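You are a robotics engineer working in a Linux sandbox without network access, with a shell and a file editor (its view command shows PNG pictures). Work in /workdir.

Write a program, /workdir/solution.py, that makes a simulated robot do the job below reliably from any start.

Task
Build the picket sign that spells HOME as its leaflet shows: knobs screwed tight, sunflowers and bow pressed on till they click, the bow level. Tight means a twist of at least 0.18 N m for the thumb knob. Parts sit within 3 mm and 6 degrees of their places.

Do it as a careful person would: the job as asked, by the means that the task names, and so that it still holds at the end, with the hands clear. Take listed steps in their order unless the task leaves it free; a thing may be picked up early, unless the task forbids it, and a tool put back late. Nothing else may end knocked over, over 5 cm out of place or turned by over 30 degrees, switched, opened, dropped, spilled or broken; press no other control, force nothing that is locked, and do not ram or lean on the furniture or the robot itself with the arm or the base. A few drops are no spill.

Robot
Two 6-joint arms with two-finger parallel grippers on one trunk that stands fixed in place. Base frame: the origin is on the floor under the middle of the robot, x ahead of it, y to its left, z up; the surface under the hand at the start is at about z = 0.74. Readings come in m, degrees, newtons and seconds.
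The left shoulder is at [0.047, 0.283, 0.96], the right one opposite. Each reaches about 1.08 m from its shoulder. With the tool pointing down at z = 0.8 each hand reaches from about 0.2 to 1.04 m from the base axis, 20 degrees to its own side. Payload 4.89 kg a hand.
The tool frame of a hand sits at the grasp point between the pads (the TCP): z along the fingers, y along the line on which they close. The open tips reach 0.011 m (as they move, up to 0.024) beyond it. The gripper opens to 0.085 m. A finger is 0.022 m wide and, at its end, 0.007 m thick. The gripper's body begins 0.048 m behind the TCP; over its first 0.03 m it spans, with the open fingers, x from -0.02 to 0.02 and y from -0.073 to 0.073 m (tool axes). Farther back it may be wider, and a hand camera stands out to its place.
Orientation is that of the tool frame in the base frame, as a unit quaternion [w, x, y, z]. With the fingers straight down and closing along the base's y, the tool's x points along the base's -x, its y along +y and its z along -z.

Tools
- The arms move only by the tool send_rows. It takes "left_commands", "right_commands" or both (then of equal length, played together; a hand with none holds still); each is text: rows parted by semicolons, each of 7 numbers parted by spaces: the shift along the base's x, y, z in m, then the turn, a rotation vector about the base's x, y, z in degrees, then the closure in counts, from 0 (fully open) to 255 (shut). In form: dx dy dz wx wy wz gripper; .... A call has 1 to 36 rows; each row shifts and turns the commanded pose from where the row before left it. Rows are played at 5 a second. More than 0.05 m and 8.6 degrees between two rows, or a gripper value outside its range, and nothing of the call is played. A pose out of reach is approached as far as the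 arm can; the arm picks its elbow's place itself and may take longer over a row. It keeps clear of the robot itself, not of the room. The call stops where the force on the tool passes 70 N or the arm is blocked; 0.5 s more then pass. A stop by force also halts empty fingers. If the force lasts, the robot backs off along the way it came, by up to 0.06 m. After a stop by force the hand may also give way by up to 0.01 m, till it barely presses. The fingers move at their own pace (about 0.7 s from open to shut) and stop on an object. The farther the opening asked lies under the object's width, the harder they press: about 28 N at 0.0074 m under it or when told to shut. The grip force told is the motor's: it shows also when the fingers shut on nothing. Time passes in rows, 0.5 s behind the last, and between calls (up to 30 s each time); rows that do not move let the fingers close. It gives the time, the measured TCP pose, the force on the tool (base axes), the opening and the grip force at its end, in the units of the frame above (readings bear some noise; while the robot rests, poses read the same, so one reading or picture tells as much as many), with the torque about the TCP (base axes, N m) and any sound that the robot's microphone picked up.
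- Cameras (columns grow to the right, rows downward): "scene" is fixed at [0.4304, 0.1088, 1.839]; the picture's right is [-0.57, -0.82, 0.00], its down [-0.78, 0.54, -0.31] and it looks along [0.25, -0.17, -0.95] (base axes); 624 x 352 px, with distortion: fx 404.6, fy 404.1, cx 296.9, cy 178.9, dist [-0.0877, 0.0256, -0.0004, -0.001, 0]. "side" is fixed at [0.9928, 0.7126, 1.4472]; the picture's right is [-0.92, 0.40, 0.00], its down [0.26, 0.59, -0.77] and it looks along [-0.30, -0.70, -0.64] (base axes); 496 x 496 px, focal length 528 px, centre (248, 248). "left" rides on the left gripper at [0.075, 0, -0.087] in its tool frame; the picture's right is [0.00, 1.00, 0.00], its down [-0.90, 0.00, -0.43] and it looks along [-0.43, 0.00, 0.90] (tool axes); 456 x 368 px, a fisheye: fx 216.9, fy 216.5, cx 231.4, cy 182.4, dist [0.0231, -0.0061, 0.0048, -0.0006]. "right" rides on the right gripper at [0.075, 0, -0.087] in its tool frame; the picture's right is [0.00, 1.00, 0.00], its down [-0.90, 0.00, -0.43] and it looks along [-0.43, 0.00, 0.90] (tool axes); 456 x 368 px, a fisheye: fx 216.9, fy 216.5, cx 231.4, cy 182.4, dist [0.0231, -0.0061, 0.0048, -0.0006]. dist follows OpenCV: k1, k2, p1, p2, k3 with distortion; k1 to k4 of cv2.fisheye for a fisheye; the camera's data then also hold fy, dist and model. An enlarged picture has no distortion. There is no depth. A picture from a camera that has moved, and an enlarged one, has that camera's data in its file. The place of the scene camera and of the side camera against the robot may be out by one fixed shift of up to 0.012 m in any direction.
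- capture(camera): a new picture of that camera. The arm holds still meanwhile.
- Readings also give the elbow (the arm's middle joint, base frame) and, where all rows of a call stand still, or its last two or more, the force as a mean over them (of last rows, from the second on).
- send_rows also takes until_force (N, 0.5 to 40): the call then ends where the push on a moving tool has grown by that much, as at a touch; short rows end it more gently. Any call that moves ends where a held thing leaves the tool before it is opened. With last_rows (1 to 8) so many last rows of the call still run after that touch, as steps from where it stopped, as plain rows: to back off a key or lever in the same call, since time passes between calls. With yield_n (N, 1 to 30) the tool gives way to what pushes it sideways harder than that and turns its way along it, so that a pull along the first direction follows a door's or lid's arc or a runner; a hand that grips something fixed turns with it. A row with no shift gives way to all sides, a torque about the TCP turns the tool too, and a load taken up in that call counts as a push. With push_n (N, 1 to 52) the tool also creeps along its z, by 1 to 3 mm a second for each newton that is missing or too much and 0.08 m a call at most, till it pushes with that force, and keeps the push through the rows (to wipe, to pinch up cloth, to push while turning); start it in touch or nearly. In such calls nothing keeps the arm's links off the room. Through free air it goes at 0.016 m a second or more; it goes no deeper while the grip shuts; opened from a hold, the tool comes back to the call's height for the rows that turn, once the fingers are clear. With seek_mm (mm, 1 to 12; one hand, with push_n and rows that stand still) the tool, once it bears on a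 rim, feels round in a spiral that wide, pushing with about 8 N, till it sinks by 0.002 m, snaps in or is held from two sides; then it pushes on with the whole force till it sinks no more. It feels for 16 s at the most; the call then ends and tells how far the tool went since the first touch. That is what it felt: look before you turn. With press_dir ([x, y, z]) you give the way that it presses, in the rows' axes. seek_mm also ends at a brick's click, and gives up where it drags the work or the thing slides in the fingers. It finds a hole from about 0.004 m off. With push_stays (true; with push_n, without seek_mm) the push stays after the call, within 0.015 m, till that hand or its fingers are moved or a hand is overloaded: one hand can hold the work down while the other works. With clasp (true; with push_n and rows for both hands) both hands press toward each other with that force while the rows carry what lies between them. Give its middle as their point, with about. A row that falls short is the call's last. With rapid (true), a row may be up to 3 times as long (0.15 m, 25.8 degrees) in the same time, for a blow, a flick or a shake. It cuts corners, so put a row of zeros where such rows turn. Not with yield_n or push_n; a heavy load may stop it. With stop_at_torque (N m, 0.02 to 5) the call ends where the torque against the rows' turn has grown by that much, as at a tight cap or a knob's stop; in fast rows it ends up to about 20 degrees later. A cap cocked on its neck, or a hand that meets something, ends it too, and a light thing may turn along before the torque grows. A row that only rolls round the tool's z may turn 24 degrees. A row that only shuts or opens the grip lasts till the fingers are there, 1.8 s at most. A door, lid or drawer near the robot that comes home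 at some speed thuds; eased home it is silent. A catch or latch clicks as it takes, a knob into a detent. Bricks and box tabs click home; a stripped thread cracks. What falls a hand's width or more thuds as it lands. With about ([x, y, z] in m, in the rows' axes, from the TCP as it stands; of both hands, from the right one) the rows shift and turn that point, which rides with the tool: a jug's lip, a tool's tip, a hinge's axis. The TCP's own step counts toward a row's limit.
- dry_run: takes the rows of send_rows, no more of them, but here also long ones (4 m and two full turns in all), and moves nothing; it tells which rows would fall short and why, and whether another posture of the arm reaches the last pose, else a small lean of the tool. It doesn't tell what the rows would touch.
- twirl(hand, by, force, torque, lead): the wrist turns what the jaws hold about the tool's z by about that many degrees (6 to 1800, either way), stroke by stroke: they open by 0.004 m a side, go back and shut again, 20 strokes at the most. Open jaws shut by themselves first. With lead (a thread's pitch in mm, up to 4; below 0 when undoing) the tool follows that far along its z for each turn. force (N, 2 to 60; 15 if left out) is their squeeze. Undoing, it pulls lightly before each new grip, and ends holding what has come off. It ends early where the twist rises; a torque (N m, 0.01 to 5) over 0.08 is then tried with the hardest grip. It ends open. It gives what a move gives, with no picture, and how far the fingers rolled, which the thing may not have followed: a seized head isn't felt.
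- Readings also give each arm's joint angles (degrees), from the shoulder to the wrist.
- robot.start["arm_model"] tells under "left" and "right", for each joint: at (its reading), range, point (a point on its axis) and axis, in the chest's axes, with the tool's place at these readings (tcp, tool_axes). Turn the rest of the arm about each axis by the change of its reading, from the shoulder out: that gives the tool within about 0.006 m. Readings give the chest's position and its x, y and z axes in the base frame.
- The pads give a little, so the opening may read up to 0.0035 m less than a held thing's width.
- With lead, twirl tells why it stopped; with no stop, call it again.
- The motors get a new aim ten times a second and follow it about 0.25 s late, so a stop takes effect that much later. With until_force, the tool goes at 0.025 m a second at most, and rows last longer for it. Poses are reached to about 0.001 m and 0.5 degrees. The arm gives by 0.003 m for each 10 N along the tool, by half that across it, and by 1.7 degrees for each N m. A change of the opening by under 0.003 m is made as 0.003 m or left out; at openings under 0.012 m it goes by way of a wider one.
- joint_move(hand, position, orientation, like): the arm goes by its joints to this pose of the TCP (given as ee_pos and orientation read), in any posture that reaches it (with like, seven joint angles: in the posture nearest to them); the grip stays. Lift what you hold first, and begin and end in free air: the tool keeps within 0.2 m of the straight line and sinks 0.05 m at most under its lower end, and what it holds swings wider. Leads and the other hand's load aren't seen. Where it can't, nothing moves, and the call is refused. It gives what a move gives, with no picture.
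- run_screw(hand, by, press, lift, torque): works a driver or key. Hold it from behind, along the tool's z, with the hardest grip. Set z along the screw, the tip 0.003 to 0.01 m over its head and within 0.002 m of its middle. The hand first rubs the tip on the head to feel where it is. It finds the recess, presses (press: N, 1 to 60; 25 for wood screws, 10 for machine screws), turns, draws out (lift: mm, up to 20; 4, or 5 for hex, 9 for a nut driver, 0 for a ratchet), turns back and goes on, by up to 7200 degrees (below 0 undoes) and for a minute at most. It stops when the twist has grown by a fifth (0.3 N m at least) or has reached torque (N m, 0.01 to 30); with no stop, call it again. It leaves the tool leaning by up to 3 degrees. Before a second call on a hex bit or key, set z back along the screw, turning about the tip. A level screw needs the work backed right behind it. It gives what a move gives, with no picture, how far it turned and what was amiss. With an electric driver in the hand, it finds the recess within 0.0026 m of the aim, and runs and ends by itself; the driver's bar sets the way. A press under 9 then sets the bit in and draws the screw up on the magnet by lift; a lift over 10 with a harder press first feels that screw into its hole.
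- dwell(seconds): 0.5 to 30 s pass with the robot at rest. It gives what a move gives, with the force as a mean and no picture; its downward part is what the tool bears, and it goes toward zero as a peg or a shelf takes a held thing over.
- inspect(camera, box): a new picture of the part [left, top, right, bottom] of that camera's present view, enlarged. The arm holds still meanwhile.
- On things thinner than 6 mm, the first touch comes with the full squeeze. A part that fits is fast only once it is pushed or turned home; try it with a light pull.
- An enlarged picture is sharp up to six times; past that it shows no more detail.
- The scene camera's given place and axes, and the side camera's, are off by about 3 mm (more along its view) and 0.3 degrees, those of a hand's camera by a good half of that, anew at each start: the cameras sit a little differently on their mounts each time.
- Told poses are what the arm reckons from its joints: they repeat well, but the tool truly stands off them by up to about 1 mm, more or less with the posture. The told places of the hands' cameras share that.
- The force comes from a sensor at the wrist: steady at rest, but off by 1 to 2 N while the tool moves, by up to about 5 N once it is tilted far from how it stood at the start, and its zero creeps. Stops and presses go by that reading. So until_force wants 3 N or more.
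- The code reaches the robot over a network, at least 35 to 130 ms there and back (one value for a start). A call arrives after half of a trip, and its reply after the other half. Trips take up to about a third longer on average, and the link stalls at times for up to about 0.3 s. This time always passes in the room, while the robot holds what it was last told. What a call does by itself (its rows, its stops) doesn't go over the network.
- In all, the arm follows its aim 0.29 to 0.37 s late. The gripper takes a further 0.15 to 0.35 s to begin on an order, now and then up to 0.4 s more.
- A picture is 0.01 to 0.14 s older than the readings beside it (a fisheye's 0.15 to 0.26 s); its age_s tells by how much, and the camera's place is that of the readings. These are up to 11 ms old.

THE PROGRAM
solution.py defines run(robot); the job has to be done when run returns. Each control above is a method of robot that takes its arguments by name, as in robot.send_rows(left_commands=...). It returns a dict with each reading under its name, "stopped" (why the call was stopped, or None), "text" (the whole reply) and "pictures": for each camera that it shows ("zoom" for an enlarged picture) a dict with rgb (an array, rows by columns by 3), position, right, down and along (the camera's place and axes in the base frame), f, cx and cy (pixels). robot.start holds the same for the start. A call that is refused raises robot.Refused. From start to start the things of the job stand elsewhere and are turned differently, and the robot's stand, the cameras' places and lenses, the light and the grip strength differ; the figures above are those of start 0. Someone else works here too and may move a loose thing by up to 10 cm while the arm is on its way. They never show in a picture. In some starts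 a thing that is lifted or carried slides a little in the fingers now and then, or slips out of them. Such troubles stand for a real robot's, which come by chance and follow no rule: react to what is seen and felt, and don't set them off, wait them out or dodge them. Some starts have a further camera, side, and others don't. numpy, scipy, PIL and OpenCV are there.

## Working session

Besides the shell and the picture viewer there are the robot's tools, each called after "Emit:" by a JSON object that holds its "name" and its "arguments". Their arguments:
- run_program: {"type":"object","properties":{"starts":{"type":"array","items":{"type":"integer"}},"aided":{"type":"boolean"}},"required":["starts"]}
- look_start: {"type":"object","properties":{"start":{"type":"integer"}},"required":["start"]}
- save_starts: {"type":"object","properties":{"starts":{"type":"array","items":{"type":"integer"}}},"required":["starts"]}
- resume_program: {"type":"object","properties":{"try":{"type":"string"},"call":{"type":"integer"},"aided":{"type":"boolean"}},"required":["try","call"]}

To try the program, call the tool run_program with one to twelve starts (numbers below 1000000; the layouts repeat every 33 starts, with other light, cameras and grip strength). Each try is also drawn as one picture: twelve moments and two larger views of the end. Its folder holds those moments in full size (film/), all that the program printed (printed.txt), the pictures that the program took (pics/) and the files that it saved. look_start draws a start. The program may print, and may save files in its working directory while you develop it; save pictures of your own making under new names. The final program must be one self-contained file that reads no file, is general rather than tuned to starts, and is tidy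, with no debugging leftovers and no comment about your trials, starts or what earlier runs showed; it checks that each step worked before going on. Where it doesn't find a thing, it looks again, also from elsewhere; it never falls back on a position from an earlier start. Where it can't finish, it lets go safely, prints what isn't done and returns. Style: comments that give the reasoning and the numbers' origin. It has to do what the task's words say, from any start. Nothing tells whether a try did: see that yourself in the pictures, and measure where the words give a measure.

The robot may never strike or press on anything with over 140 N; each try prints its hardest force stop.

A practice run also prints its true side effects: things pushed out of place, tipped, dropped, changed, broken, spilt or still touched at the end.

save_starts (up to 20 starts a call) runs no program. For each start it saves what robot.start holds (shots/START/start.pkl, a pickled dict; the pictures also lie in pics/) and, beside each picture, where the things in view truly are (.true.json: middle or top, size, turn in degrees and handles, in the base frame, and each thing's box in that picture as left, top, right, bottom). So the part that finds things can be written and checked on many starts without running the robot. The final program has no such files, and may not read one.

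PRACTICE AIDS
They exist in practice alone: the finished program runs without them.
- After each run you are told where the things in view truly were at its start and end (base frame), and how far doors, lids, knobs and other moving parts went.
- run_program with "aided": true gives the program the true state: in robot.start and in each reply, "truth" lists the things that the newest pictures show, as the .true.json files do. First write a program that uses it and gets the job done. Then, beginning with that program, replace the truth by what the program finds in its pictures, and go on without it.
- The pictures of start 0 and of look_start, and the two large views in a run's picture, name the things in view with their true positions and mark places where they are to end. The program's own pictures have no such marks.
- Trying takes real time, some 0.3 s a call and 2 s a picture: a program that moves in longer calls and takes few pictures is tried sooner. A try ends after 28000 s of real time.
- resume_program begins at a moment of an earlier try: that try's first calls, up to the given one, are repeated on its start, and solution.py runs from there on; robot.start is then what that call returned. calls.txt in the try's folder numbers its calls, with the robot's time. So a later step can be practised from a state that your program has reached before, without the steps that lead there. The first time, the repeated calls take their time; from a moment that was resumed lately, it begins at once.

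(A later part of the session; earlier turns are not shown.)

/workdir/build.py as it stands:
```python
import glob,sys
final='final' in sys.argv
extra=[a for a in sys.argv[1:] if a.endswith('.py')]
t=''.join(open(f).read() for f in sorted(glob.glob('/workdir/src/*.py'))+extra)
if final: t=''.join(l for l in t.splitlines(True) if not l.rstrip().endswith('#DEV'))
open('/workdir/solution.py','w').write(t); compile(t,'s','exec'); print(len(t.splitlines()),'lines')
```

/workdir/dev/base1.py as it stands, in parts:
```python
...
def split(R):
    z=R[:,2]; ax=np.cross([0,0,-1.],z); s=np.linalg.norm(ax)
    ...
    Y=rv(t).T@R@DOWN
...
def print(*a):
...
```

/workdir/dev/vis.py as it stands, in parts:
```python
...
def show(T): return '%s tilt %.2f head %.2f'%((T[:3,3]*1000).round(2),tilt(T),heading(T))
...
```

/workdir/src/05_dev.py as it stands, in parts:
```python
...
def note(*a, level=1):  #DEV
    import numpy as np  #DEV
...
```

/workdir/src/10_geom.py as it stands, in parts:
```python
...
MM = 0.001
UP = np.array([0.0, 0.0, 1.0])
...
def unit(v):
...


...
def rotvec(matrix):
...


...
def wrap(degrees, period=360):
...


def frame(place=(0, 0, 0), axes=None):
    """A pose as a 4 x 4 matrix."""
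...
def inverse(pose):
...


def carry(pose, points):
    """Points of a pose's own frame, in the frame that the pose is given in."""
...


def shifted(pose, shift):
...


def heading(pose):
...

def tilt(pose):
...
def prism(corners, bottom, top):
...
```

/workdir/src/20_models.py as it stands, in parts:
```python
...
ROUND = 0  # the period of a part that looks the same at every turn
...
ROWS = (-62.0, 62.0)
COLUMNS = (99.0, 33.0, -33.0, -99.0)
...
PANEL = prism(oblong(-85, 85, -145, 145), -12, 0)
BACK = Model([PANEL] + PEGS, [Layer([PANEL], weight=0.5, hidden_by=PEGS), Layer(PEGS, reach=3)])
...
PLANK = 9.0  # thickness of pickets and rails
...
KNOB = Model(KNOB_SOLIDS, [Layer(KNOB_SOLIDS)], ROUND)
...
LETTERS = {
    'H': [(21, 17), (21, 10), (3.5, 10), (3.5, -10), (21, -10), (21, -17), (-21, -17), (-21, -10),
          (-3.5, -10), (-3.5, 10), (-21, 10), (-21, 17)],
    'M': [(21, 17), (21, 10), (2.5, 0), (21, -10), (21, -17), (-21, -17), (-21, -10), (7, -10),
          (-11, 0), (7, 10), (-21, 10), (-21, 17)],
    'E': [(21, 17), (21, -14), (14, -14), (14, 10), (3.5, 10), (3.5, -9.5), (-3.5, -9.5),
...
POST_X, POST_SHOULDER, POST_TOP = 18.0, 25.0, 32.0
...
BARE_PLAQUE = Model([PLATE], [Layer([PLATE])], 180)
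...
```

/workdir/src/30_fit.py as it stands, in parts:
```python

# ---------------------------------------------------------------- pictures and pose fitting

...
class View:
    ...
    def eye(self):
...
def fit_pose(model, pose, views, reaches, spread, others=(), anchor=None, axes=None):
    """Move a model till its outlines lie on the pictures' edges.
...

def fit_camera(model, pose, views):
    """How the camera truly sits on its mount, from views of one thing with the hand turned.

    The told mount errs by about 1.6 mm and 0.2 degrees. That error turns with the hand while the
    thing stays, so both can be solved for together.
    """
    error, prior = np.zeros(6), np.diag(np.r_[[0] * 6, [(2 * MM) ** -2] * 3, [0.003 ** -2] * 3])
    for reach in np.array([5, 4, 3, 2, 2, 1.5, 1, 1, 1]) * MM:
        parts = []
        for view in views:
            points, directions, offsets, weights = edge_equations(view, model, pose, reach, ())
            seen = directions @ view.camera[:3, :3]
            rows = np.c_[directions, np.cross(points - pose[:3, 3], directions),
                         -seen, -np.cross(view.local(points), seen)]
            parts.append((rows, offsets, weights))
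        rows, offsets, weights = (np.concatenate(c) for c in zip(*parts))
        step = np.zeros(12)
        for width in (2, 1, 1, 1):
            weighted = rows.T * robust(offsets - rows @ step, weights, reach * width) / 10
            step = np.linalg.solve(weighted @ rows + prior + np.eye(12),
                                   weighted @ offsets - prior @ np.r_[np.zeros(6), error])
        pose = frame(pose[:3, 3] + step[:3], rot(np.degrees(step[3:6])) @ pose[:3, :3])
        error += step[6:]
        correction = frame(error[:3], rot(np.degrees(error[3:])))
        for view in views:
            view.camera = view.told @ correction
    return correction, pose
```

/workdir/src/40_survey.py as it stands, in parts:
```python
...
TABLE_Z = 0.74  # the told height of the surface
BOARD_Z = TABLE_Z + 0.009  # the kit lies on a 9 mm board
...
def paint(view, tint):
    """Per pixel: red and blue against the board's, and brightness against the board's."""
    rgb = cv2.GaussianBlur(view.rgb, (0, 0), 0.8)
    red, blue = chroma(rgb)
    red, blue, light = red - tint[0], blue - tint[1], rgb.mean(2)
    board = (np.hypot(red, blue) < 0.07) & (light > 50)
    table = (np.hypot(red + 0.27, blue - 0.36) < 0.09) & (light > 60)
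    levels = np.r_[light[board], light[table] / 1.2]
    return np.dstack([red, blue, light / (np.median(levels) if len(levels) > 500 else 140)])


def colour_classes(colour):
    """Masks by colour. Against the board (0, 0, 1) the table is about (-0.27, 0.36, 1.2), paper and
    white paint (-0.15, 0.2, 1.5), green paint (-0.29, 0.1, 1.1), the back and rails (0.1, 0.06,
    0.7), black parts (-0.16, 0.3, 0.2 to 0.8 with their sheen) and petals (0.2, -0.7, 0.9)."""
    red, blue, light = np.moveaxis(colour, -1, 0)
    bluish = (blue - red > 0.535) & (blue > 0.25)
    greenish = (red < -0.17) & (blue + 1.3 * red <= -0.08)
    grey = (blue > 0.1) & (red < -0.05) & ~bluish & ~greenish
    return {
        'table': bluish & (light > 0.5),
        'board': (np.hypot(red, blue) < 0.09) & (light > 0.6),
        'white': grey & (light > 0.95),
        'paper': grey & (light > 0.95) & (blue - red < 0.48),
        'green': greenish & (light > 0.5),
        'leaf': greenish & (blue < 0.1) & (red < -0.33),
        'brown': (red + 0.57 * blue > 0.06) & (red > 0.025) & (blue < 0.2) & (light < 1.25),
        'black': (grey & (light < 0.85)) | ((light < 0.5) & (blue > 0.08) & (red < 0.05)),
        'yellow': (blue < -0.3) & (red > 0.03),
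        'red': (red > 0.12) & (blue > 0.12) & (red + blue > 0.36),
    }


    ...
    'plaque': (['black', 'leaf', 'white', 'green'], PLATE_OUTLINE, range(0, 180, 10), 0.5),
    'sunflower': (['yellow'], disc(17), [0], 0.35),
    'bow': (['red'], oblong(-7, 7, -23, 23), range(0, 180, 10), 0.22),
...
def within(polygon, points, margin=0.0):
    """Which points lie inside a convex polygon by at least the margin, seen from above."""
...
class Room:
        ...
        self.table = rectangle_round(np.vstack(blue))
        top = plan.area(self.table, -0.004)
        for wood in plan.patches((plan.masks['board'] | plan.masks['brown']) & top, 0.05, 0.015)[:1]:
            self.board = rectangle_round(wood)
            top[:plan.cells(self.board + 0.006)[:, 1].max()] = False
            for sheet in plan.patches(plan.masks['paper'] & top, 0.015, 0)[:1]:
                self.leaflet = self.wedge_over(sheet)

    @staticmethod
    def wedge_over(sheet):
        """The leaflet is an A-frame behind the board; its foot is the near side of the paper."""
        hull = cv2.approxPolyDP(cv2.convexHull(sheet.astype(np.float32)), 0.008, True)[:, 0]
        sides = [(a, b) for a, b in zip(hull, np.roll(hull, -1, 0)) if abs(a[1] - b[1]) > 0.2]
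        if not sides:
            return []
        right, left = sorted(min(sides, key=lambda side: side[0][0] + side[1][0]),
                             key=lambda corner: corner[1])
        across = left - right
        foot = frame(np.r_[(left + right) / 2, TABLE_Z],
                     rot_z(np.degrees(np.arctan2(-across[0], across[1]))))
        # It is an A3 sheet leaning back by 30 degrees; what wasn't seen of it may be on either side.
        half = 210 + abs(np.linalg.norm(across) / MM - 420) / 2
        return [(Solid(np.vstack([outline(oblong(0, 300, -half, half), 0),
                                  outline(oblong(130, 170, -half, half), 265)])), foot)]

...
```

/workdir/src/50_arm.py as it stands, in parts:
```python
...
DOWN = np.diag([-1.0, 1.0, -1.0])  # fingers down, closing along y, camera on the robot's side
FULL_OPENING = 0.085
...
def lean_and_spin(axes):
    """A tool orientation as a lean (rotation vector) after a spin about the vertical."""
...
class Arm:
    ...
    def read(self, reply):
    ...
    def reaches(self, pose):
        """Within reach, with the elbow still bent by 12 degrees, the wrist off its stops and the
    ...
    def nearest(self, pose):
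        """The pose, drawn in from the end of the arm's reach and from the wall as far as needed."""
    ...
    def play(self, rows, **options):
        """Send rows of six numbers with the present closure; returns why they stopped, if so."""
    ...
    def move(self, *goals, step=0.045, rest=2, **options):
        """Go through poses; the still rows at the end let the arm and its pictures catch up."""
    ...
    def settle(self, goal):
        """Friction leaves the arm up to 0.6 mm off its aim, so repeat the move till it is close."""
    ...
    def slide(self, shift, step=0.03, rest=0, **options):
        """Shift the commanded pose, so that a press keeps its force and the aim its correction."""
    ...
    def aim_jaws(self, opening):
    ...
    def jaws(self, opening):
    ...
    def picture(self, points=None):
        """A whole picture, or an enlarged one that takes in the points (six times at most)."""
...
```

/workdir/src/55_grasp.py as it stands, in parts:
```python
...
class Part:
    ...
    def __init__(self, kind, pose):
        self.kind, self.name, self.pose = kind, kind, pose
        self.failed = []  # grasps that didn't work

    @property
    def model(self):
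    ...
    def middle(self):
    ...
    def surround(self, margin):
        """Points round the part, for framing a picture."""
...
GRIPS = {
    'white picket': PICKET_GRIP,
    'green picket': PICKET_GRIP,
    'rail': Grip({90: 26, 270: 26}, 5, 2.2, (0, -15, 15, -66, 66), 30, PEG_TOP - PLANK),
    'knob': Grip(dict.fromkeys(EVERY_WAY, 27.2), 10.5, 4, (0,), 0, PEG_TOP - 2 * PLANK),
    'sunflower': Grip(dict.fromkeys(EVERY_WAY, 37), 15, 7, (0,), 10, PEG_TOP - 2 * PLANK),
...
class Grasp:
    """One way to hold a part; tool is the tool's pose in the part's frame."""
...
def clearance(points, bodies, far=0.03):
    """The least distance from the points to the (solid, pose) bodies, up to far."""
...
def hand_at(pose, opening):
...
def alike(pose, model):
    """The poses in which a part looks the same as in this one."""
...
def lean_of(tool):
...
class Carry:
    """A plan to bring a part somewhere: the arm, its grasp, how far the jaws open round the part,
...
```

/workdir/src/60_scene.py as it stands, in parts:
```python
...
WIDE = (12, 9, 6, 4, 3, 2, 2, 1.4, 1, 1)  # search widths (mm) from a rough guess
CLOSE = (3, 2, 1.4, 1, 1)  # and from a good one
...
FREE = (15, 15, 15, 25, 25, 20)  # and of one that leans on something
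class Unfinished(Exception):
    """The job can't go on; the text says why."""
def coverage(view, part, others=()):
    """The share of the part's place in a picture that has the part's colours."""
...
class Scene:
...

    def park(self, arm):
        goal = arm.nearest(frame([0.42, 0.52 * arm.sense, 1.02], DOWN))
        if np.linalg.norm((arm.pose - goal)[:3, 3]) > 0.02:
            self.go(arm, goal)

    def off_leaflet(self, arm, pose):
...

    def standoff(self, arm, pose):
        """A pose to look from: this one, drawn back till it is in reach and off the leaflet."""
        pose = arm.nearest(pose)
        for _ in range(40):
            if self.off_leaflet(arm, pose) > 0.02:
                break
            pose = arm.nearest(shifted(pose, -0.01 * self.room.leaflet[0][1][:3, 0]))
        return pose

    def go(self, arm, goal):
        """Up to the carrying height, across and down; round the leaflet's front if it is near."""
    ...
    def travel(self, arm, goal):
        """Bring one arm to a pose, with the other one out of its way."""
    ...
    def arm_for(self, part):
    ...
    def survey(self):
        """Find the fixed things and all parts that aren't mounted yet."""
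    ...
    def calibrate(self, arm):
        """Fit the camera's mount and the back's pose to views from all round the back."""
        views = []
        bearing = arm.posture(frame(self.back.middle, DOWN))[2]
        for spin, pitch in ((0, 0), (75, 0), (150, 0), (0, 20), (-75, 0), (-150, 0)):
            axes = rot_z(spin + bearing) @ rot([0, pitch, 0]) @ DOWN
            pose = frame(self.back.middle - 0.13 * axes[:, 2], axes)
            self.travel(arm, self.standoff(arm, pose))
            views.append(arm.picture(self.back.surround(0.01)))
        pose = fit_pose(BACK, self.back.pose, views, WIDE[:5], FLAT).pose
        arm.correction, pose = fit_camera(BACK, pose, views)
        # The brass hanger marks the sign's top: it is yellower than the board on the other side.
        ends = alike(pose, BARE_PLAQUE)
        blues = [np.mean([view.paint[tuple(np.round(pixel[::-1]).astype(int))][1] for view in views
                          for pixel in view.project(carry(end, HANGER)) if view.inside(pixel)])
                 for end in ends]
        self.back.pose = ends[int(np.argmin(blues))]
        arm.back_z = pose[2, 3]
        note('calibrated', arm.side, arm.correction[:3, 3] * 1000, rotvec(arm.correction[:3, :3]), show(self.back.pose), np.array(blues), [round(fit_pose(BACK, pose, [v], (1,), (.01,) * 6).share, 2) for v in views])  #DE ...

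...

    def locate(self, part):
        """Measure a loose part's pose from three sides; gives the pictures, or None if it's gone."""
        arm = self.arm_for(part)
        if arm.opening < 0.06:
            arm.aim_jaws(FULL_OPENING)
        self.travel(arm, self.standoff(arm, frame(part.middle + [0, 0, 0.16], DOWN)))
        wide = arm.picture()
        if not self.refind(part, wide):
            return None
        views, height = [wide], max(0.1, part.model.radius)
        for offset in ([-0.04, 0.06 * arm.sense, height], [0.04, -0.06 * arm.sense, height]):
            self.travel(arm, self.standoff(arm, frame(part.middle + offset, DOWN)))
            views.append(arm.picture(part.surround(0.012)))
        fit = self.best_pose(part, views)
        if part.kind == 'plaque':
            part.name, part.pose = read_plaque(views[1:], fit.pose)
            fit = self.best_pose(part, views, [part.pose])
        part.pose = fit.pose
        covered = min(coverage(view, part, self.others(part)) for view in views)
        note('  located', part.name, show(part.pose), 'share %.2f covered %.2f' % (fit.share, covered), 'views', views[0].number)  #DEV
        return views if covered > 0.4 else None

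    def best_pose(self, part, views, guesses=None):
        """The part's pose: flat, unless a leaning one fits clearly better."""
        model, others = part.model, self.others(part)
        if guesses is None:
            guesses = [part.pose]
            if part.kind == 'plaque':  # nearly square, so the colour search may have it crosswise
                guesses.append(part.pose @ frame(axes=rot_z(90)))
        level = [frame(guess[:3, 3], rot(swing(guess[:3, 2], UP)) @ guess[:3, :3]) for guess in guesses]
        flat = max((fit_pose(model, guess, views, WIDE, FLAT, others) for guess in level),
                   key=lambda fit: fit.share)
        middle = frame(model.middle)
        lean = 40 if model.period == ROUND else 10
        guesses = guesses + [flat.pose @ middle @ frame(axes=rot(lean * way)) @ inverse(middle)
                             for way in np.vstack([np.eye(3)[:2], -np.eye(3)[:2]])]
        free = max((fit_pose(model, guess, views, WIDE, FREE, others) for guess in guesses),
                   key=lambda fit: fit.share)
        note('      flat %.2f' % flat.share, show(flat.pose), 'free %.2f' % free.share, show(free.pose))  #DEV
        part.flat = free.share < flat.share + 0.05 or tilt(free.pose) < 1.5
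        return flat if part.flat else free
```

View /workdir/m.png

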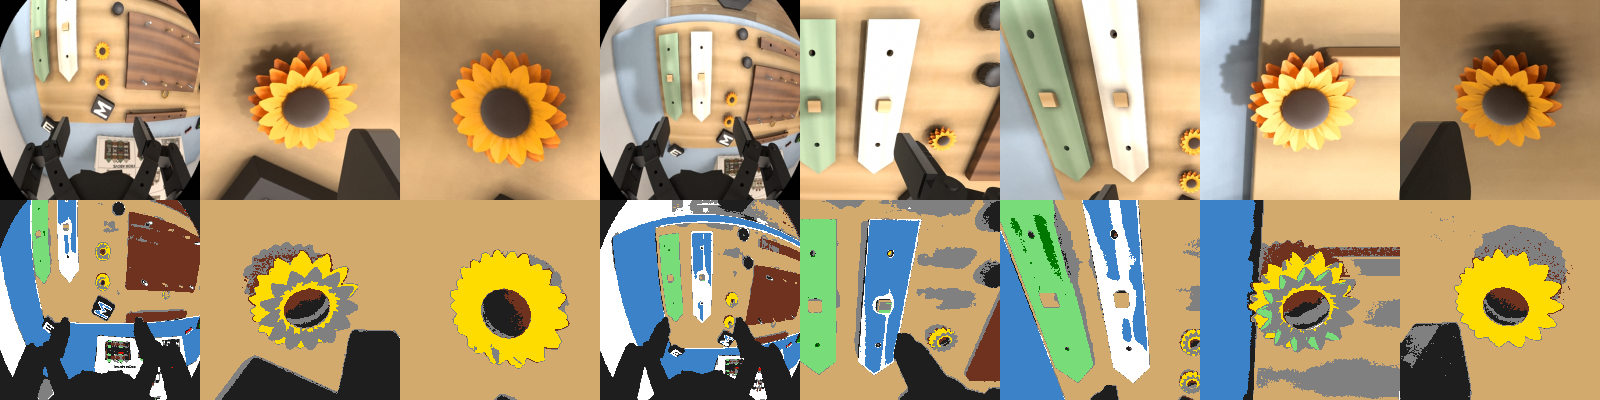

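```bash
cd /workdir && python3 - <<'EOF'
t=open('src/40_survey.py').read()
t=t.replace('''    board = (np.hypot(red, blue) < 0.07) & (light > 50)
''','''    glaring = rgb.min(2) > 232  # clipped to a hueless white, which only paint and paper reach
    red[glaring], blue[glaring] = -0.15, 0.22
    board = (np.hypot(red, blue) < 0.07) & (light > 50)
''')
t=t.replace("'yellow': (blue < -0.3) & (red > 0.03),","'yellow': (blue < -0.2) & (red > -0.2),  # in sunlight the petals' red clips")
t=t.replace("greenish = (red < -0.17) & (blue + 1.3 * red <= -0.08)","greenish = (red < -0.17) & (blue + 1.3 * red <= -0.08) & ((blue > -0.03) | (red < -0.26))")
open('src/40_survey.py','w').write(t)
t=open('src/30_fit.py').read()
t=t.replace("def fit_camera(model, pose, views):","def fit_camera(model, pose, views, height):")
t=t.replace('''    thing stays, so both can be solved for together.
''','''    thing stays, so both can be solved for together. Only its upright part doesn't show that way;
    the thing's known height, good to the arm's own 0.5 mm, settles it.
''')
t=t.replace('''    error, prior = np.zeros(6), np.diag(np.r_[[0] * 6, [(2 * MM) ** -2] * 3, [0.003 ** -2] * 3])
''','''    error = np.zeros(6)
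    prior = np.diag(np.r_[1, 1, 0.3 * MM, 1, 1, 1, [2 * MM] * 3, [0.003] * 3] ** -2)
''')
t=t.replace('''            step = np.linalg.solve(weighted @ rows + prior + np.eye(12),
                                   weighted @ offsets - prior @ np.r_[np.zeros(6), error])
''','''            away = np.r_[0, 0, pose[2, 3] - height, 0, 0, 0, error]
            step = np.linalg.solve(weighted @ rows + prior, weighted @ offsets - prior @ away)
''')
open('src/30_fit.py','w').write(t)
t=open('src/60_scene.py').read()
t=t.replace("fit_camera(BACK, pose, views)","fit_camera(BACK, pose, views, BOARD_Z - PANEL.corners[:, 2].min())")
t=t.replace("        arm.back_z = pose[2, 3]\n","")
t=t.replace('''        free = max((fit_pose(model, guess, views, WIDE, FREE, others) for guess in guesses),
''','''        spread = FREE if part.kind != 'rail' else FREE[:4] + (0.5, 20)  # a rail's roll hardly shows
        free = max((fit_pose(model, guess, views, WIDE, spread, others) for guess in guesses),
''')
t=t.replace("for way in np.vstack([np.eye(3)[:2], -np.eye(3)[:2]])]","for way in np.vstack([np.eye(3)[:2], -np.eye(3)[:2]])\n                             if part.kind != 'rail' or way[0]]")
t=t.replace("        covered = min(coverage(view, part, self.others(part)) for view in views)\n","        there = all(self.shows(view, part) for view in views[1:])\n")
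t=t.replace("'share %.2f covered %.2f' % (fit.share, covered)","'share %.2f' % fit.share").replace("return views if covered > 0.4 else None\n",'''return views if there else None

    def shows(self, view, part):
        """Whether the part's colours and edges are where it is believed to be."""
        others = self.others(part)
        covered = coverage(view, part, others)
        share = fit_pose(part.model, part.pose, [view], (1.4,), (0.1,) * 6, others).share
        note('      shows', view.number, 'covered %.2f share %.2f' % (covered, share))  #DEV
        return covered > 0.15 and share > 0.22
''')
t=t.replace("        part.flat = free.share < flat.share + 0.05 or tilt(free.pose) < 1.5\n        return flat if part.flat else free","        return flat if free.share < flat.share + 0.05 or tilt(free.pose) < 1.5 else free")
open('src/60_scene.py','w').write(t)
EOF
cat > src/70_job.py <<'EOF'


# ---------------------------------------------------------------- the job

def leaflet_steps():
    """The leaflet's order: each part's name and its place (mm) on the back."""
    outer, inner = COLUMNS[::3], COLUMNS[1:3]
    return (
        [(colour + ' picket', (0, y, 0)) for colour, y in zip(['white', 'green'] * 2, COLUMNS)]
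        + [('rail', (x, 0, PLANK)) for x in ROWS[::-1]]
        + [('knob', (x, y, 2 * PLANK)) for y in outer for x in ROWS[::-1]]
        + [('sunflower', (x, y, 2 * PLANK)) for y in inner for x in ROWS[::-1]]
        + [(name, (0, y, PLANK)) for name, y in zip(['H', 'wreath', 'M', 'E'], COLUMNS)]
        + [('bow', (POST_X, COLUMNS[1], PLANK + POST_SHOULDER))])


GIVE = 0.3 * MM  # how far the arm gives along the tool for each newton
SQUEEZE = 0.0  # the opening that asks for the full grip


class Job(Scene):

    def place_of(self, spot):
        return self.back.pose @ frame(np.array(spot) * MM)

    # ---- planning

    def picks(self, part, steepest):
        """All ways to take a part where it lies, as (cost, arm, grasp), cheapest first."""
        grip = GRIPS[part.kind]
        if part.model.period == ROUND:  # turn its frame so that spin 0 closes along a level line
            slope = part.pose[:3, 2] * [1, 1, 0] if tilt(part.pose) > 1 else np.array([1.0, 0, 0])
            level = unit(np.cross(UP, slope))
            part.pose = frame(part.pose[:3, 3], np.c_[np.cross(level, part.pose[:3, 2]), level,
                                                      part.pose[:3, 2]])
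        found = []
        for spin, pitch, offset in itertools.product(grip.widths, range(-steepest, steepest + 1, 5),
                                                     grip.offsets):
            grasp = Grasp(grip, spin, pitch, offset)
            tool = part.pose @ grasp.tool
            if lean_of(tool) > 40 or abs(tool[2, 1]) > 0.35:
                continue
            for arm in self.arms:
                if self.may_go(arm, tool):
                    cost = (grasp.cost + lean_of(tool) / 12 + (arm is not self.arm_for(part))
                            + abs(lean_and_spin(tool[:3, :3])[1]) / 400
                            + 3 * part.failed.count((spin, offset)))
                    found.append((cost, arm, grasp))
        return sorted(found, key=lambda pick: pick[0])

    def may_go(self, arm, tool):
        """Whether an arm can work at this pose and just above it, clear of the parked one."""
        other = self.arms[arm is self.arms[0]]
        return (arm.reaches(tool) and arm.reaches(shifted(tool, 0.035 * UP))
                and arm.sense * (tool[1, 3] - self.berth(other)[1, 3]) > 0.18)

    def crowding(self, tool, opening, bodies):
        """A cost for how near the hand comes to things; infinite where it would hit them."""
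        points = hand_at(tool, opening)
        board = [(prism(self.room.board / MM, TABLE_Z / MM - 9, BOARD_Z / MM), np.eye(4))]
        ground = min(points[:, 2].min() - TABLE_Z, clearance(points, board))
        gap = min(clearance(points, bodies), clearance(points, self.room.leaflet) - 0.008)
        if ground < 0 or gap < -3 * MM:
            return np.inf
        return (max(0.0, 1.5 - ground / MM) + max(0.0, 4 - gap / MM)) / 1.5

    def plan(self, part, goals, steepest):
        """The cheapest way to carry a part to one of the goal poses, or None."""
        best, others = None, self.others(part)
        for cost, arm, grasp in self.picks(part, steepest):
            if best and cost >= best.cost:
                break
            tool = part.pose @ grasp.tool
            spin = lean_and_spin(tool[:3, :3])[1]
            ends = [(abs(wrap(lean_and_spin((goal @ grasp.tool)[:3, :3])[1] - spin)) / 400, index)
                    for index, goal in enumerate(goals) if self.may_go(arm, goal @ grasp.tool)]
            if not ends:
                continue
            # Wide jaws forgive more; narrow ones fit between neighbours.
            crowded, opening = min(
                (self.crowding(tool, opening, others) + extra, opening) for extra, opening in
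                ((0, grasp.width + 0.016), (1, grasp.width + 0.008)))
            for turning, index in sorted(ends):
                if best and cost + crowded + turning >= best.cost:
                    break
                total = cost + crowded + turning + self.crowding(
                    goals[index] @ grasp.tool, grasp.width + 0.004, others)
                if total < (best.cost if best else np.inf):
                    best = Carry(arm, grasp, opening, goals[index], total)
        return best

    def free_spots(self, part, target):
        """Flat places to put a part down: bare table, or the two lanes of the board beside the
        back, which carry no support sticks. The nearest to the target come first."""
        others, spots = self.others(part), []
        for x, y in itertools.product(np.arange(-0.13, 0.3, 0.03), np.arange(-0.57, 0.58, 0.03)):
            lane = 0.18 < abs(y) < 0.25
            pose = frame(np.r_[carry(self.back.pose, [x, y, 0])[:2], BOARD_Z if lane else TABLE_Z],
                         self.back.pose[:3, :3])
            low, high = part.model.corners.min(0) - 0.012, part.model.corners.max(0) + 0.012
            area = carry(pose, list(itertools.product(np.linspace(low[0], high[0], 12),
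                                                      np.linspace(low[1], high[1], 12), [0.012])))
            on_board = within(self.room.board, area)
            if ((on_board.all() and np.ptp(area[:, 1]) < 0.09 if lane else not on_board.any())
                    and within(self.room.table, area, 0.02).all()
                    and clearance(area, others + self.room.leaflet) > 0.008):
                spots.append(pose)
        return sorted(spots, key=lambda pose: np.linalg.norm((pose - target)[:2, 3]))

    def plan_restaging(self, part, target):
        """A way to lay a part flat somewhere from where it can be mounted, or None."""
        lying = part.pose
        for spot in self.free_spots(part, target):
            part.pose = spot
            onward = self.plan(part, alike(target, part.model), GRIPS[part.kind].pitch)
            part.pose = lying
            if onward and onward.cost < 4:
                turns = alike(spot, KNOB) if part.model.radius < 0.06 else alike(spot, BARE_PLAQUE)
                plan = self.plan(part, turns, 35)
                if plan:
                    return plan
        return None

    # ---- taking and putting down

    def touch_down(self, arm, way, steps, force=5):
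        """Move by the steps (mm) along a direction till something pushes back; short steps stop
        more gently. Tells whether something did."""
        rows = [np.r_[way * step * MM, 0, 0, 0] for step in steps]
        for first in range(0, len(rows), 36):
            if arm.play(rows[first:first + 36], until_force=force) or 'touch' in arm.reply['text']:
                return True
        return False

    def refit(self, part, views):
        """Improve a located part's pose with a further picture; False if it has been moved."""
        if not self.shows(views[-1], part):
            return False
        lean = 0.2 if tilt(part.pose) < 1 else 2
        part.pose = fit_pose(part.model, part.pose, views, CLOSE, (2, 2, 2, lean, lean, 2),
                             self.others(part)).pose
        note('    refit', show(part.pose))  #DEV
        return True

    def take(self, part, plan, views):
        """Close the jaws on a part and lift it; tells whether it is held."""
        arm, grasp = plan.arm, plan.grasp
        if arm is not self.arm_for(part):  # each arm errs in its own way, so it looks for itself
            views = self.locate(part, arm)
            if views is None:
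                return False
        arm.aim_jaws(plan.opening)
        tool = part.pose @ grasp.tool
        self.travel(arm, self.standoff(arm, shifted(tool, -0.045 * tool[:3, 2]), 0.005))
        views = views + [arm.picture(part.surround(0.008))]
        if not self.refit(part, views):
            return False
        tool = part.pose @ grasp.tool
        arm.settle(shifted(tool, -0.027 * tool[:3, 2]))
        blocked = self.touch_down(arm, tool[:3, 2], [4] * 5 + [2, 2, 1, 1, 1])
        short = (tool - arm.pose)[:3, 3] @ tool[:3, 2]
        if blocked and short > 2.5 * MM:
            note('    blocked', short)  #DEV
            part.failed.append((grasp.spin, grasp.offset))
            arm.slide(-0.04 * tool[:3, 2])
            return False
        arm.settle(shifted(tool, -tool[:3, 2] * (short + MM if blocked else 0)))
        views.append(arm.picture(part.surround(0.006)))
        if not self.refit(part, views):
            arm.slide(-0.04 * tool[:3, 2])
            return False
        aside = (part.pose @ grasp.tool - arm.pose)[:3, 3]
        arm.settle(shifted(arm.pose, aside - tool[:3, 2] * (aside @ tool[:3, 2])))
        arm.jaws(SQUEEZE)
        note('    gripped', arm.opening, 'hold', show(inverse(arm.pose) @ part.pose))  #DEV
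        if not -4.5 * MM < arm.opening - grasp.width < 2 * MM:
            part.failed.append((grasp.spin, grasp.offset))
            arm.jaws(plan.opening)
            arm.slide(-0.04 * tool[:3, 2])
            return False
        hold = inverse(arm.pose) @ part.pose
        # The pads centre the part between them.
        self.held = part, shifted(hold, [0, -carry(hold, [0, 0, GRIPS[part.kind].middle * MM])[1], 0])
        arm.slide(0.03 * UP, 0.015)
        return True

    def let_go(self, arm, width):
        """Take the load off, open just enough and draw the fingers out."""
        part, hold = self.held
        part.pose, self.held = arm.pose @ hold, None
        arm.slide(UP * GIVE * max(0.0, arm.force[2] - 1), rest=1)
        arm.jaws(width + 0.004)
        arm.slide(-0.03 * arm.pose[:3, 2], 0.01)

    def look_at_held(self, arm, view):
        """Measure how the held part sits in the jaws."""
        part, hold = self.held
        part.pose = view.tool @ hold
        fit = fit_pose(part.model, part.pose, [view], CLOSE, (1.5, 0.5, 1, 0.5, 1.5, 3),
                       axes=view.tool[:3, :3])
        new = inverse(view.tool) @ fit.pose
        note('    in hand', view.number, 'shift', (new - hold)[:3, 3] * 1000, 'turn', rotvec(new[:3, :3] @ hold[:3, :3].T), 'share %.2f' % fit.share, 'w', arm.opening)  #DEV
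        self.held = part, new
        return fit

    def host_of(self, part, spot):
        """What a part goes onto, as a part and the model by which to see it."""
        if part.kind == 'plaque':
            return next(p for p in self.mounted if p.spot == (0, spot[1], 0))
        if part.kind == 'bow':
            return next(p for p in self.mounted if p.name == 'wreath')
        return self.back

    def mount(self, part, plan, spot):
        """Carry the held part over its place, sight both in one picture, and put it on."""
        arm, grip, host = plan.arm, GRIPS[part.kind], self.host_of(part, spot)
        seat = inverse(self.back.pose @ frame(np.array(host.spot) * MM)) @ plan.goal
        tool = host.pose @ seat @ inverse(self.held[1])
        long = part.model.radius > 0.1
        aside = tool[:3, 1] * np.sign(tool[:3, 1] @ (arm.base - tool[:3, 3])) * (0.055 if long else 0)
        self.travel(arm, self.standoff(arm, shifted(tool, aside + UP * (grip.entry + 0.045)), 0.005))
        part.pose = arm.pose @ self.held[1]
        bottom = part.model.corners * [0.8, 0.8, 0]
        view = arm.picture(np.vstack([part.surround(0.004), carry(host.pose @ seat, bottom)]))
        self.look_at_held(arm, view)
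        part.pose = view.tool @ self.held[1]
        fit = fit_pose(host.model, host.pose, [view], (4, 3, 2, 1.4, 1, 1), (4, 4, 0.3, 0.05, 0.05, 0.7),
                       self.others(host))
        note('    host', (fit.pose - host.pose)[:3, 3] * 1000, 'turn %.2f' % (heading(fit.pose) - heading(host.pose)), 'share %.2f' % fit.share, fit.count)  #DEV
        self.shift_sign(fit.pose @ inverse(host.pose))
        tool = host.pose @ seat @ inverse(self.held[1])
        arm.move(shifted(tool, UP * (grip.entry + 0.012)), rest=0)
        arm.settle(shifted(tool, UP * (grip.entry + 0.003)))
        fast = max(0, round((grip.entry / MM - 7) / 3))
        self.touch_down(arm, -UP, [1] * 8 + [3] * fast + [1] * 8)
        note('    down: height %.1f' % ((arm.pose - tool)[2, 3] * 1000), 'off', (arm.pose - tool)[:2, 3] * 1000, 'force', arm.force, arm.reply['text'].split('\n')[-1][:150])  #DEV
        if part.kind == 'knob':
            for _ in range(3):
                arm.read(self.robot.twirl(hand=arm.side, by=1800, force=15, torque=0.25, lead=1.0))
                note('    twirl: height %.1f' % ((arm.pose - tool)[2, 3] * 1000), 'off', (arm.pose - tool)[:2, 3] * 1000, 'force', arm.force, {k: v for k, v in arm.reply.items() if not k.startswith(('left', 'right', 'chest', 'text', 'pictures'))})  #DEV
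                if (arm.pose - tool)[2, 3] < 1.5 * MM: break
            self.held = None
            arm.aim_jaws(0.04)
            arm.slide(0.03 * UP, 0.01)
        else:
            if part.kind in ('sunflower', 'bow') or (arm.pose - tool)[2, 3] > 1.5 * MM:
                for _ in range(8):
                    arm.slide(-UP * 1.5 * MM, rest=2)
                    note('    press: height %.1f' % ((arm.pose - tool)[2, 3] * 1000), 'force', arm.force, {k: v for k, v in arm.reply.items() if not k.startswith(('left', 'right', 'chest', 'text', 'pictures'))})  #DEV
                    if arm.force[2] > 28: break
            self.let_go(arm, plan.grasp.width)
        part.pose, part.spot = host.pose @ seat, spot
        self.loose.remove(part)
        self.mounted.append(part)
        arm.aim_jaws(FULL_OPENING)
        arm.move(self.standoff(arm, shifted(tool, UP * 0.09)))
        view = arm.picture(part.surround(0.01))
        fit = fit_pose(part.model, part.pose, [view], WIDE[3:], (3, 3, 0.3, 0.1, 0.1, 3), self.others(part))
        note('    check', view.number, (fit.pose - part.pose)[:3, 3] * 1000, 'turn %.2f' % wrap(heading(fit.pose) - heading(part.pose)), 'share %.2f' % fit.share)  #DEV
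        return True

    def shift_sign(self, motion):
        for part in [self.back] + self.mounted:
            part.pose = motion @ part.pose

    def put_down(self, plan):
        arm = plan.arm
        tool = plan.goal @ inverse(self.held[1])
        self.travel(arm, shifted(tool, UP * 0.03))
        self.look_at_held(arm, arm.picture(carry(arm.pose @ self.held[1], self.held[0].model.corners)))
        tool = plan.goal @ inverse(self.held[1])
        arm.move(shifted(tool, UP * 0.008), rest=0)
        self.touch_down(arm, -UP, [1] * 14, 4)
        self.let_go(arm, plan.grasp.width + 0.006)

    def next_part(self, name, target):
        """The loose part to use: of those that may be the one named, the nearest to its place."""
        fitting = [part for part in self.loose if part.name == name]
        unread = [part for part in self.loose if part.name == 'plaque' and name in (*LETTERS, 'wreath')]
        side = np.sign(carry(inverse(self.back.pose), target[:3, 3])[1].round(3))
        return min(fitting or unread, default=None, key=lambda part: (
            np.linalg.norm(part.middle - target[:3, 3]) - 3 * side * np.clip(
                part.middle[1] - self.back.pose[1, 3], -0.1, 0.1)))

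    def do_step(self, name, spot):
        for _ in range(8):
            target = self.place_of(spot)
            part = self.next_part(name, target)
            if part is None:
                self.survey()
                continue
            views = self.locate(part)
            if views is None or part.name != name:
                continue
            plan = self.plan(part, alike(target, part.model), GRIPS[part.kind].pitch)
            direct = plan is not None and plan.cost < 9
            if not direct:
                plan = self.plan_restaging(part, target)
            if plan is None:
                raise Unfinished(f'there is no safe way to take the {name}')
            note('  plan', 'direct' if direct else 'restage', plan.arm.side, 'spin', plan.grasp.spin, 'pitch', plan.grasp.pitch, 'offset', plan.grasp.offset, 'open %.0f' % (plan.opening * 1000), 'cost %.1f' % plan.cost, 'goal', show(plan.goal))  #DEV
            if not self.take(part, plan, views):
                continue
            if not direct:
                self.put_down(plan)
            elif self.mount(part, plan, spot):
                return
        raise Unfinished(f"the {name} didn't go on")

    def build(self):
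        for arm in self.arms:
            self.park(arm)
        self.survey()
        for arm in self.arms[::-1]:
            self.calibrate(arm)
        for name, spot in leaflet_steps():
            note('STEP', name, spot, 't', self.arms[0].reply['time_s'], self.arms[1].reply['time_s'])  #DEV
            self.do_step(name, spot)


def run(robot):
    job = Job(robot)
    try:
        job.build()
    except Unfinished as reason:
        print('Not finished:', reason)
    for arm in job.arms:
        job.park(arm)
EOF
python3 - <<'EOF'
t=open('/workdir/src/60_scene.py').read()
t=t.replace('''    def park(self, arm):
        goal = arm.nearest(frame([0.42, 0.52 * arm.sense, 1.02], DOWN))
        if np.linalg.norm((arm.pose - goal)[:3, 3]) > 0.02:
            self.go(arm, goal)
''','''    @staticmethod
    def berth(arm):
        """Where an arm waits: drawn back, and as far to its side as the room allows."""
        return arm.nearest(frame([0.42, 0.52 * arm.sense, 1.02], DOWN))

    def park(self, arm):
        if np.linalg.norm((arm.pose - self.berth(arm))[:3, 3]) > 0.02:
            self.go(arm, self.berth(arm))
''')
t=t.replace("def standoff(self, arm, pose):","def standoff(self, arm, pose, margin=0.02):").replace("self.off_leaflet(arm, pose) > 0.02:","self.off_leaflet(arm, pose) > margin:")
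t=t.replace("def locate(self, part):","def locate(self, part, arm=None):").replace("        arm = self.arm_for(part)\n        if arm.opening","        arm = arm or self.arm_for(part)\n        if arm.opening")
open('/workdir/src/60_scene.py','w').write(t)
t=open('/workdir/src/55_grasp.py').read()
t=t.replace("        self.failed = []  # grasps that didn't work\n","        self.spot = (0, 0, 0)  # its place on the back in mm, once it is mounted\n        self.failed = []  # grasps that didn't work\n")
open('/workdir/src/55_grasp.py','w').write(t)
EOF
grep -h "until\|stopped" runs/00[2-6]*/printed.txt | cut -c1-250 | sort | uniq | head -8; python3 build.py
```

```text
STOP stopped in row 15 (left hand): the force on the tool changed by as much as was asked; the commanded pose now lies on the row's line, as far along as the tool got
STOP stopped in row 18 (left hand): the force on the tool changed by as much as was asked; the commanded pose now lies on the row's line, as far along as the tool got
["left joints allow a turn about the tool's z of: [170.0, -170.0]", "stopped in row 15 (left hand): the force on the tool changed by as much as was asked; the commanded pose now lies on the row's line, as far along as the tool got"]
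["left joints allow a turn about the tool's z of: [180.0, -170.0]", "stopped in row 15 (left hand): the force on the tool changed by as much as was asked; the commanded pose now lies on the row's line, as far along as the tool got"]
["left joints allow a turn about the tool's z of: [200.0, -150.0]", "stopped in row 15 (left hand): the force on the tool changed by as much as was asked; the commanded pose now lies on the row's line, as far along as the tool got"]
["left joints allow a turn about the tool's z of: [200.0, -150.0]", "stopped in row 18 (left hand): the force on the tool changed by as much as was asked; the commanded pose now lies on the row's line, as far along as the tool got"]
dict_keys(['stopped', 'text', '2.05 times; it has an f, cx and cy of its own', 'truth', 'pictures'])
dict_keys(['stopped', 'text', 'time_s', 'left_ee_pos', 'left_orientation', 'left_ft_force', 'left_ft_torque', 'left_width', 'left_grasp_force', 'left_joint angles', 'left_elbow', 'right_ee_pos', 'right_orientation', 'right_ft_force', 'right_ft_torque
1578 lines
```

```bash
cd /workdir && python3 - <<'EOF'
t=open('src/70_job.py').read()
a=t.index("        rows = [np.r_[way * step"); b=t.index("    def refit(")
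t=t[:a]+"        return bool(arm.play([np.r_[way * step * MM, 0, 0, 0] for step in steps], until_force=force))\n\n"+t[b:]
t=t.replace(", arm.reply['text'].split('\\n')[-1][:150])  #DEV",", bool(arm.reply['stopped']))  #DEV")
open('src/70_job.py','w').write(t)
EOF
python3 build.py
```

```text
1574 lines
```

Emit:
{"name": "run_program", "arguments": {"starts": [10]}}

```text
start 10: the program ran to its end; ended at 1662 s after 933 calls; force stops 3, the hardest at 86 N; side effects: none; picture: runs/009_start10/film.png
truly, at the start (base frame, m): sign back middle [0.7, -0.015, 0.769], turned -90.0 degrees; white picket middle [0.646, 0.37, 0.765], turned -90.0 degrees; green picket middle [0.646, 0.285, 0.765], turned -90.0 degrees; white picket middle [0.646, -0.315, 0.765], turned -90.0 degrees; green picket middle [0.672, -0.395, 0.763], turned 88.0 degrees; cross rail middle [0.547, -0.015, 0.761], turned -90.0 degrees; cross rail middle [0.85, -0.015, 0.761], turned -90.0 degrees; letter h plaque middle [0.82, 0.285, 0.757], turned -90.0 degrees; wreath plaque middle [0.802, 0.369, 0.765], turned 99.0 degrees; letter m plaque middle [0.951, -0.299, 0.748], turned -129.0 degrees; letter e plaque middle [0.849, -0.283, 0.757], turned 89.0 degrees; thumb knob middle [0.549, 0.154, 0.758], turned -103.0 degrees; sunflower button middle [0.69, 0.195, 0.759], turned -90.0 degrees; thumb knob middle [0.625, 0.195, 0.758], turned -90.0 degrees; sunflower button middle [0.755, 0.195, 0.759], turned -90.0 degrees; thumb knob middle [0.577, -0.255, 0.758], turned -17.0 degrees
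truly, at the end (base frame, m): sign back middle [0.7, -0.011, 0.769], turned -90.0 degrees; white picket middle [0.697, 0.088, 0.771], turned -90.0 degrees; green picket middle [0.697, 0.022, 0.771], turned -90.0 degrees; white picket middle [0.697, -0.044, 0.771], turned -90.0 degrees; green picket middle [0.698, -0.111, 0.771], turned -90.0 degrees; cross rail middle [0.625, -0.011, 0.776], turned -90.0 degrees; cross rail middle [0.749, -0.011, 0.776], turned -90.0 degrees; letter h plaque middle [0.686, 0.089, 0.78], turned -90.0 degrees; wreath plaque middle [0.695, 0.022, 0.797], turned -91.0 degrees; letter m plaque middle [0.69, -0.042, 0.791], turned -89.0 degrees; letter e plaque middle [0.69, -0.109, 0.797], turned -86.0 degrees; thumb knob middle [0.624, 0.088, 0.79], turned -130.0 degrees; sunflower button middle [0.656, 0.007, 0.782], turned -75.0 degrees; thumb knob middle [0.748, 0.088, 0.79], turned -113.0 degrees; sunflower button middle [0.773, 0.035, 0.789], turned -140.0 degrees; thumb knob middle [0.659, -0.11, 0.785], turned 12.0 degrees
```

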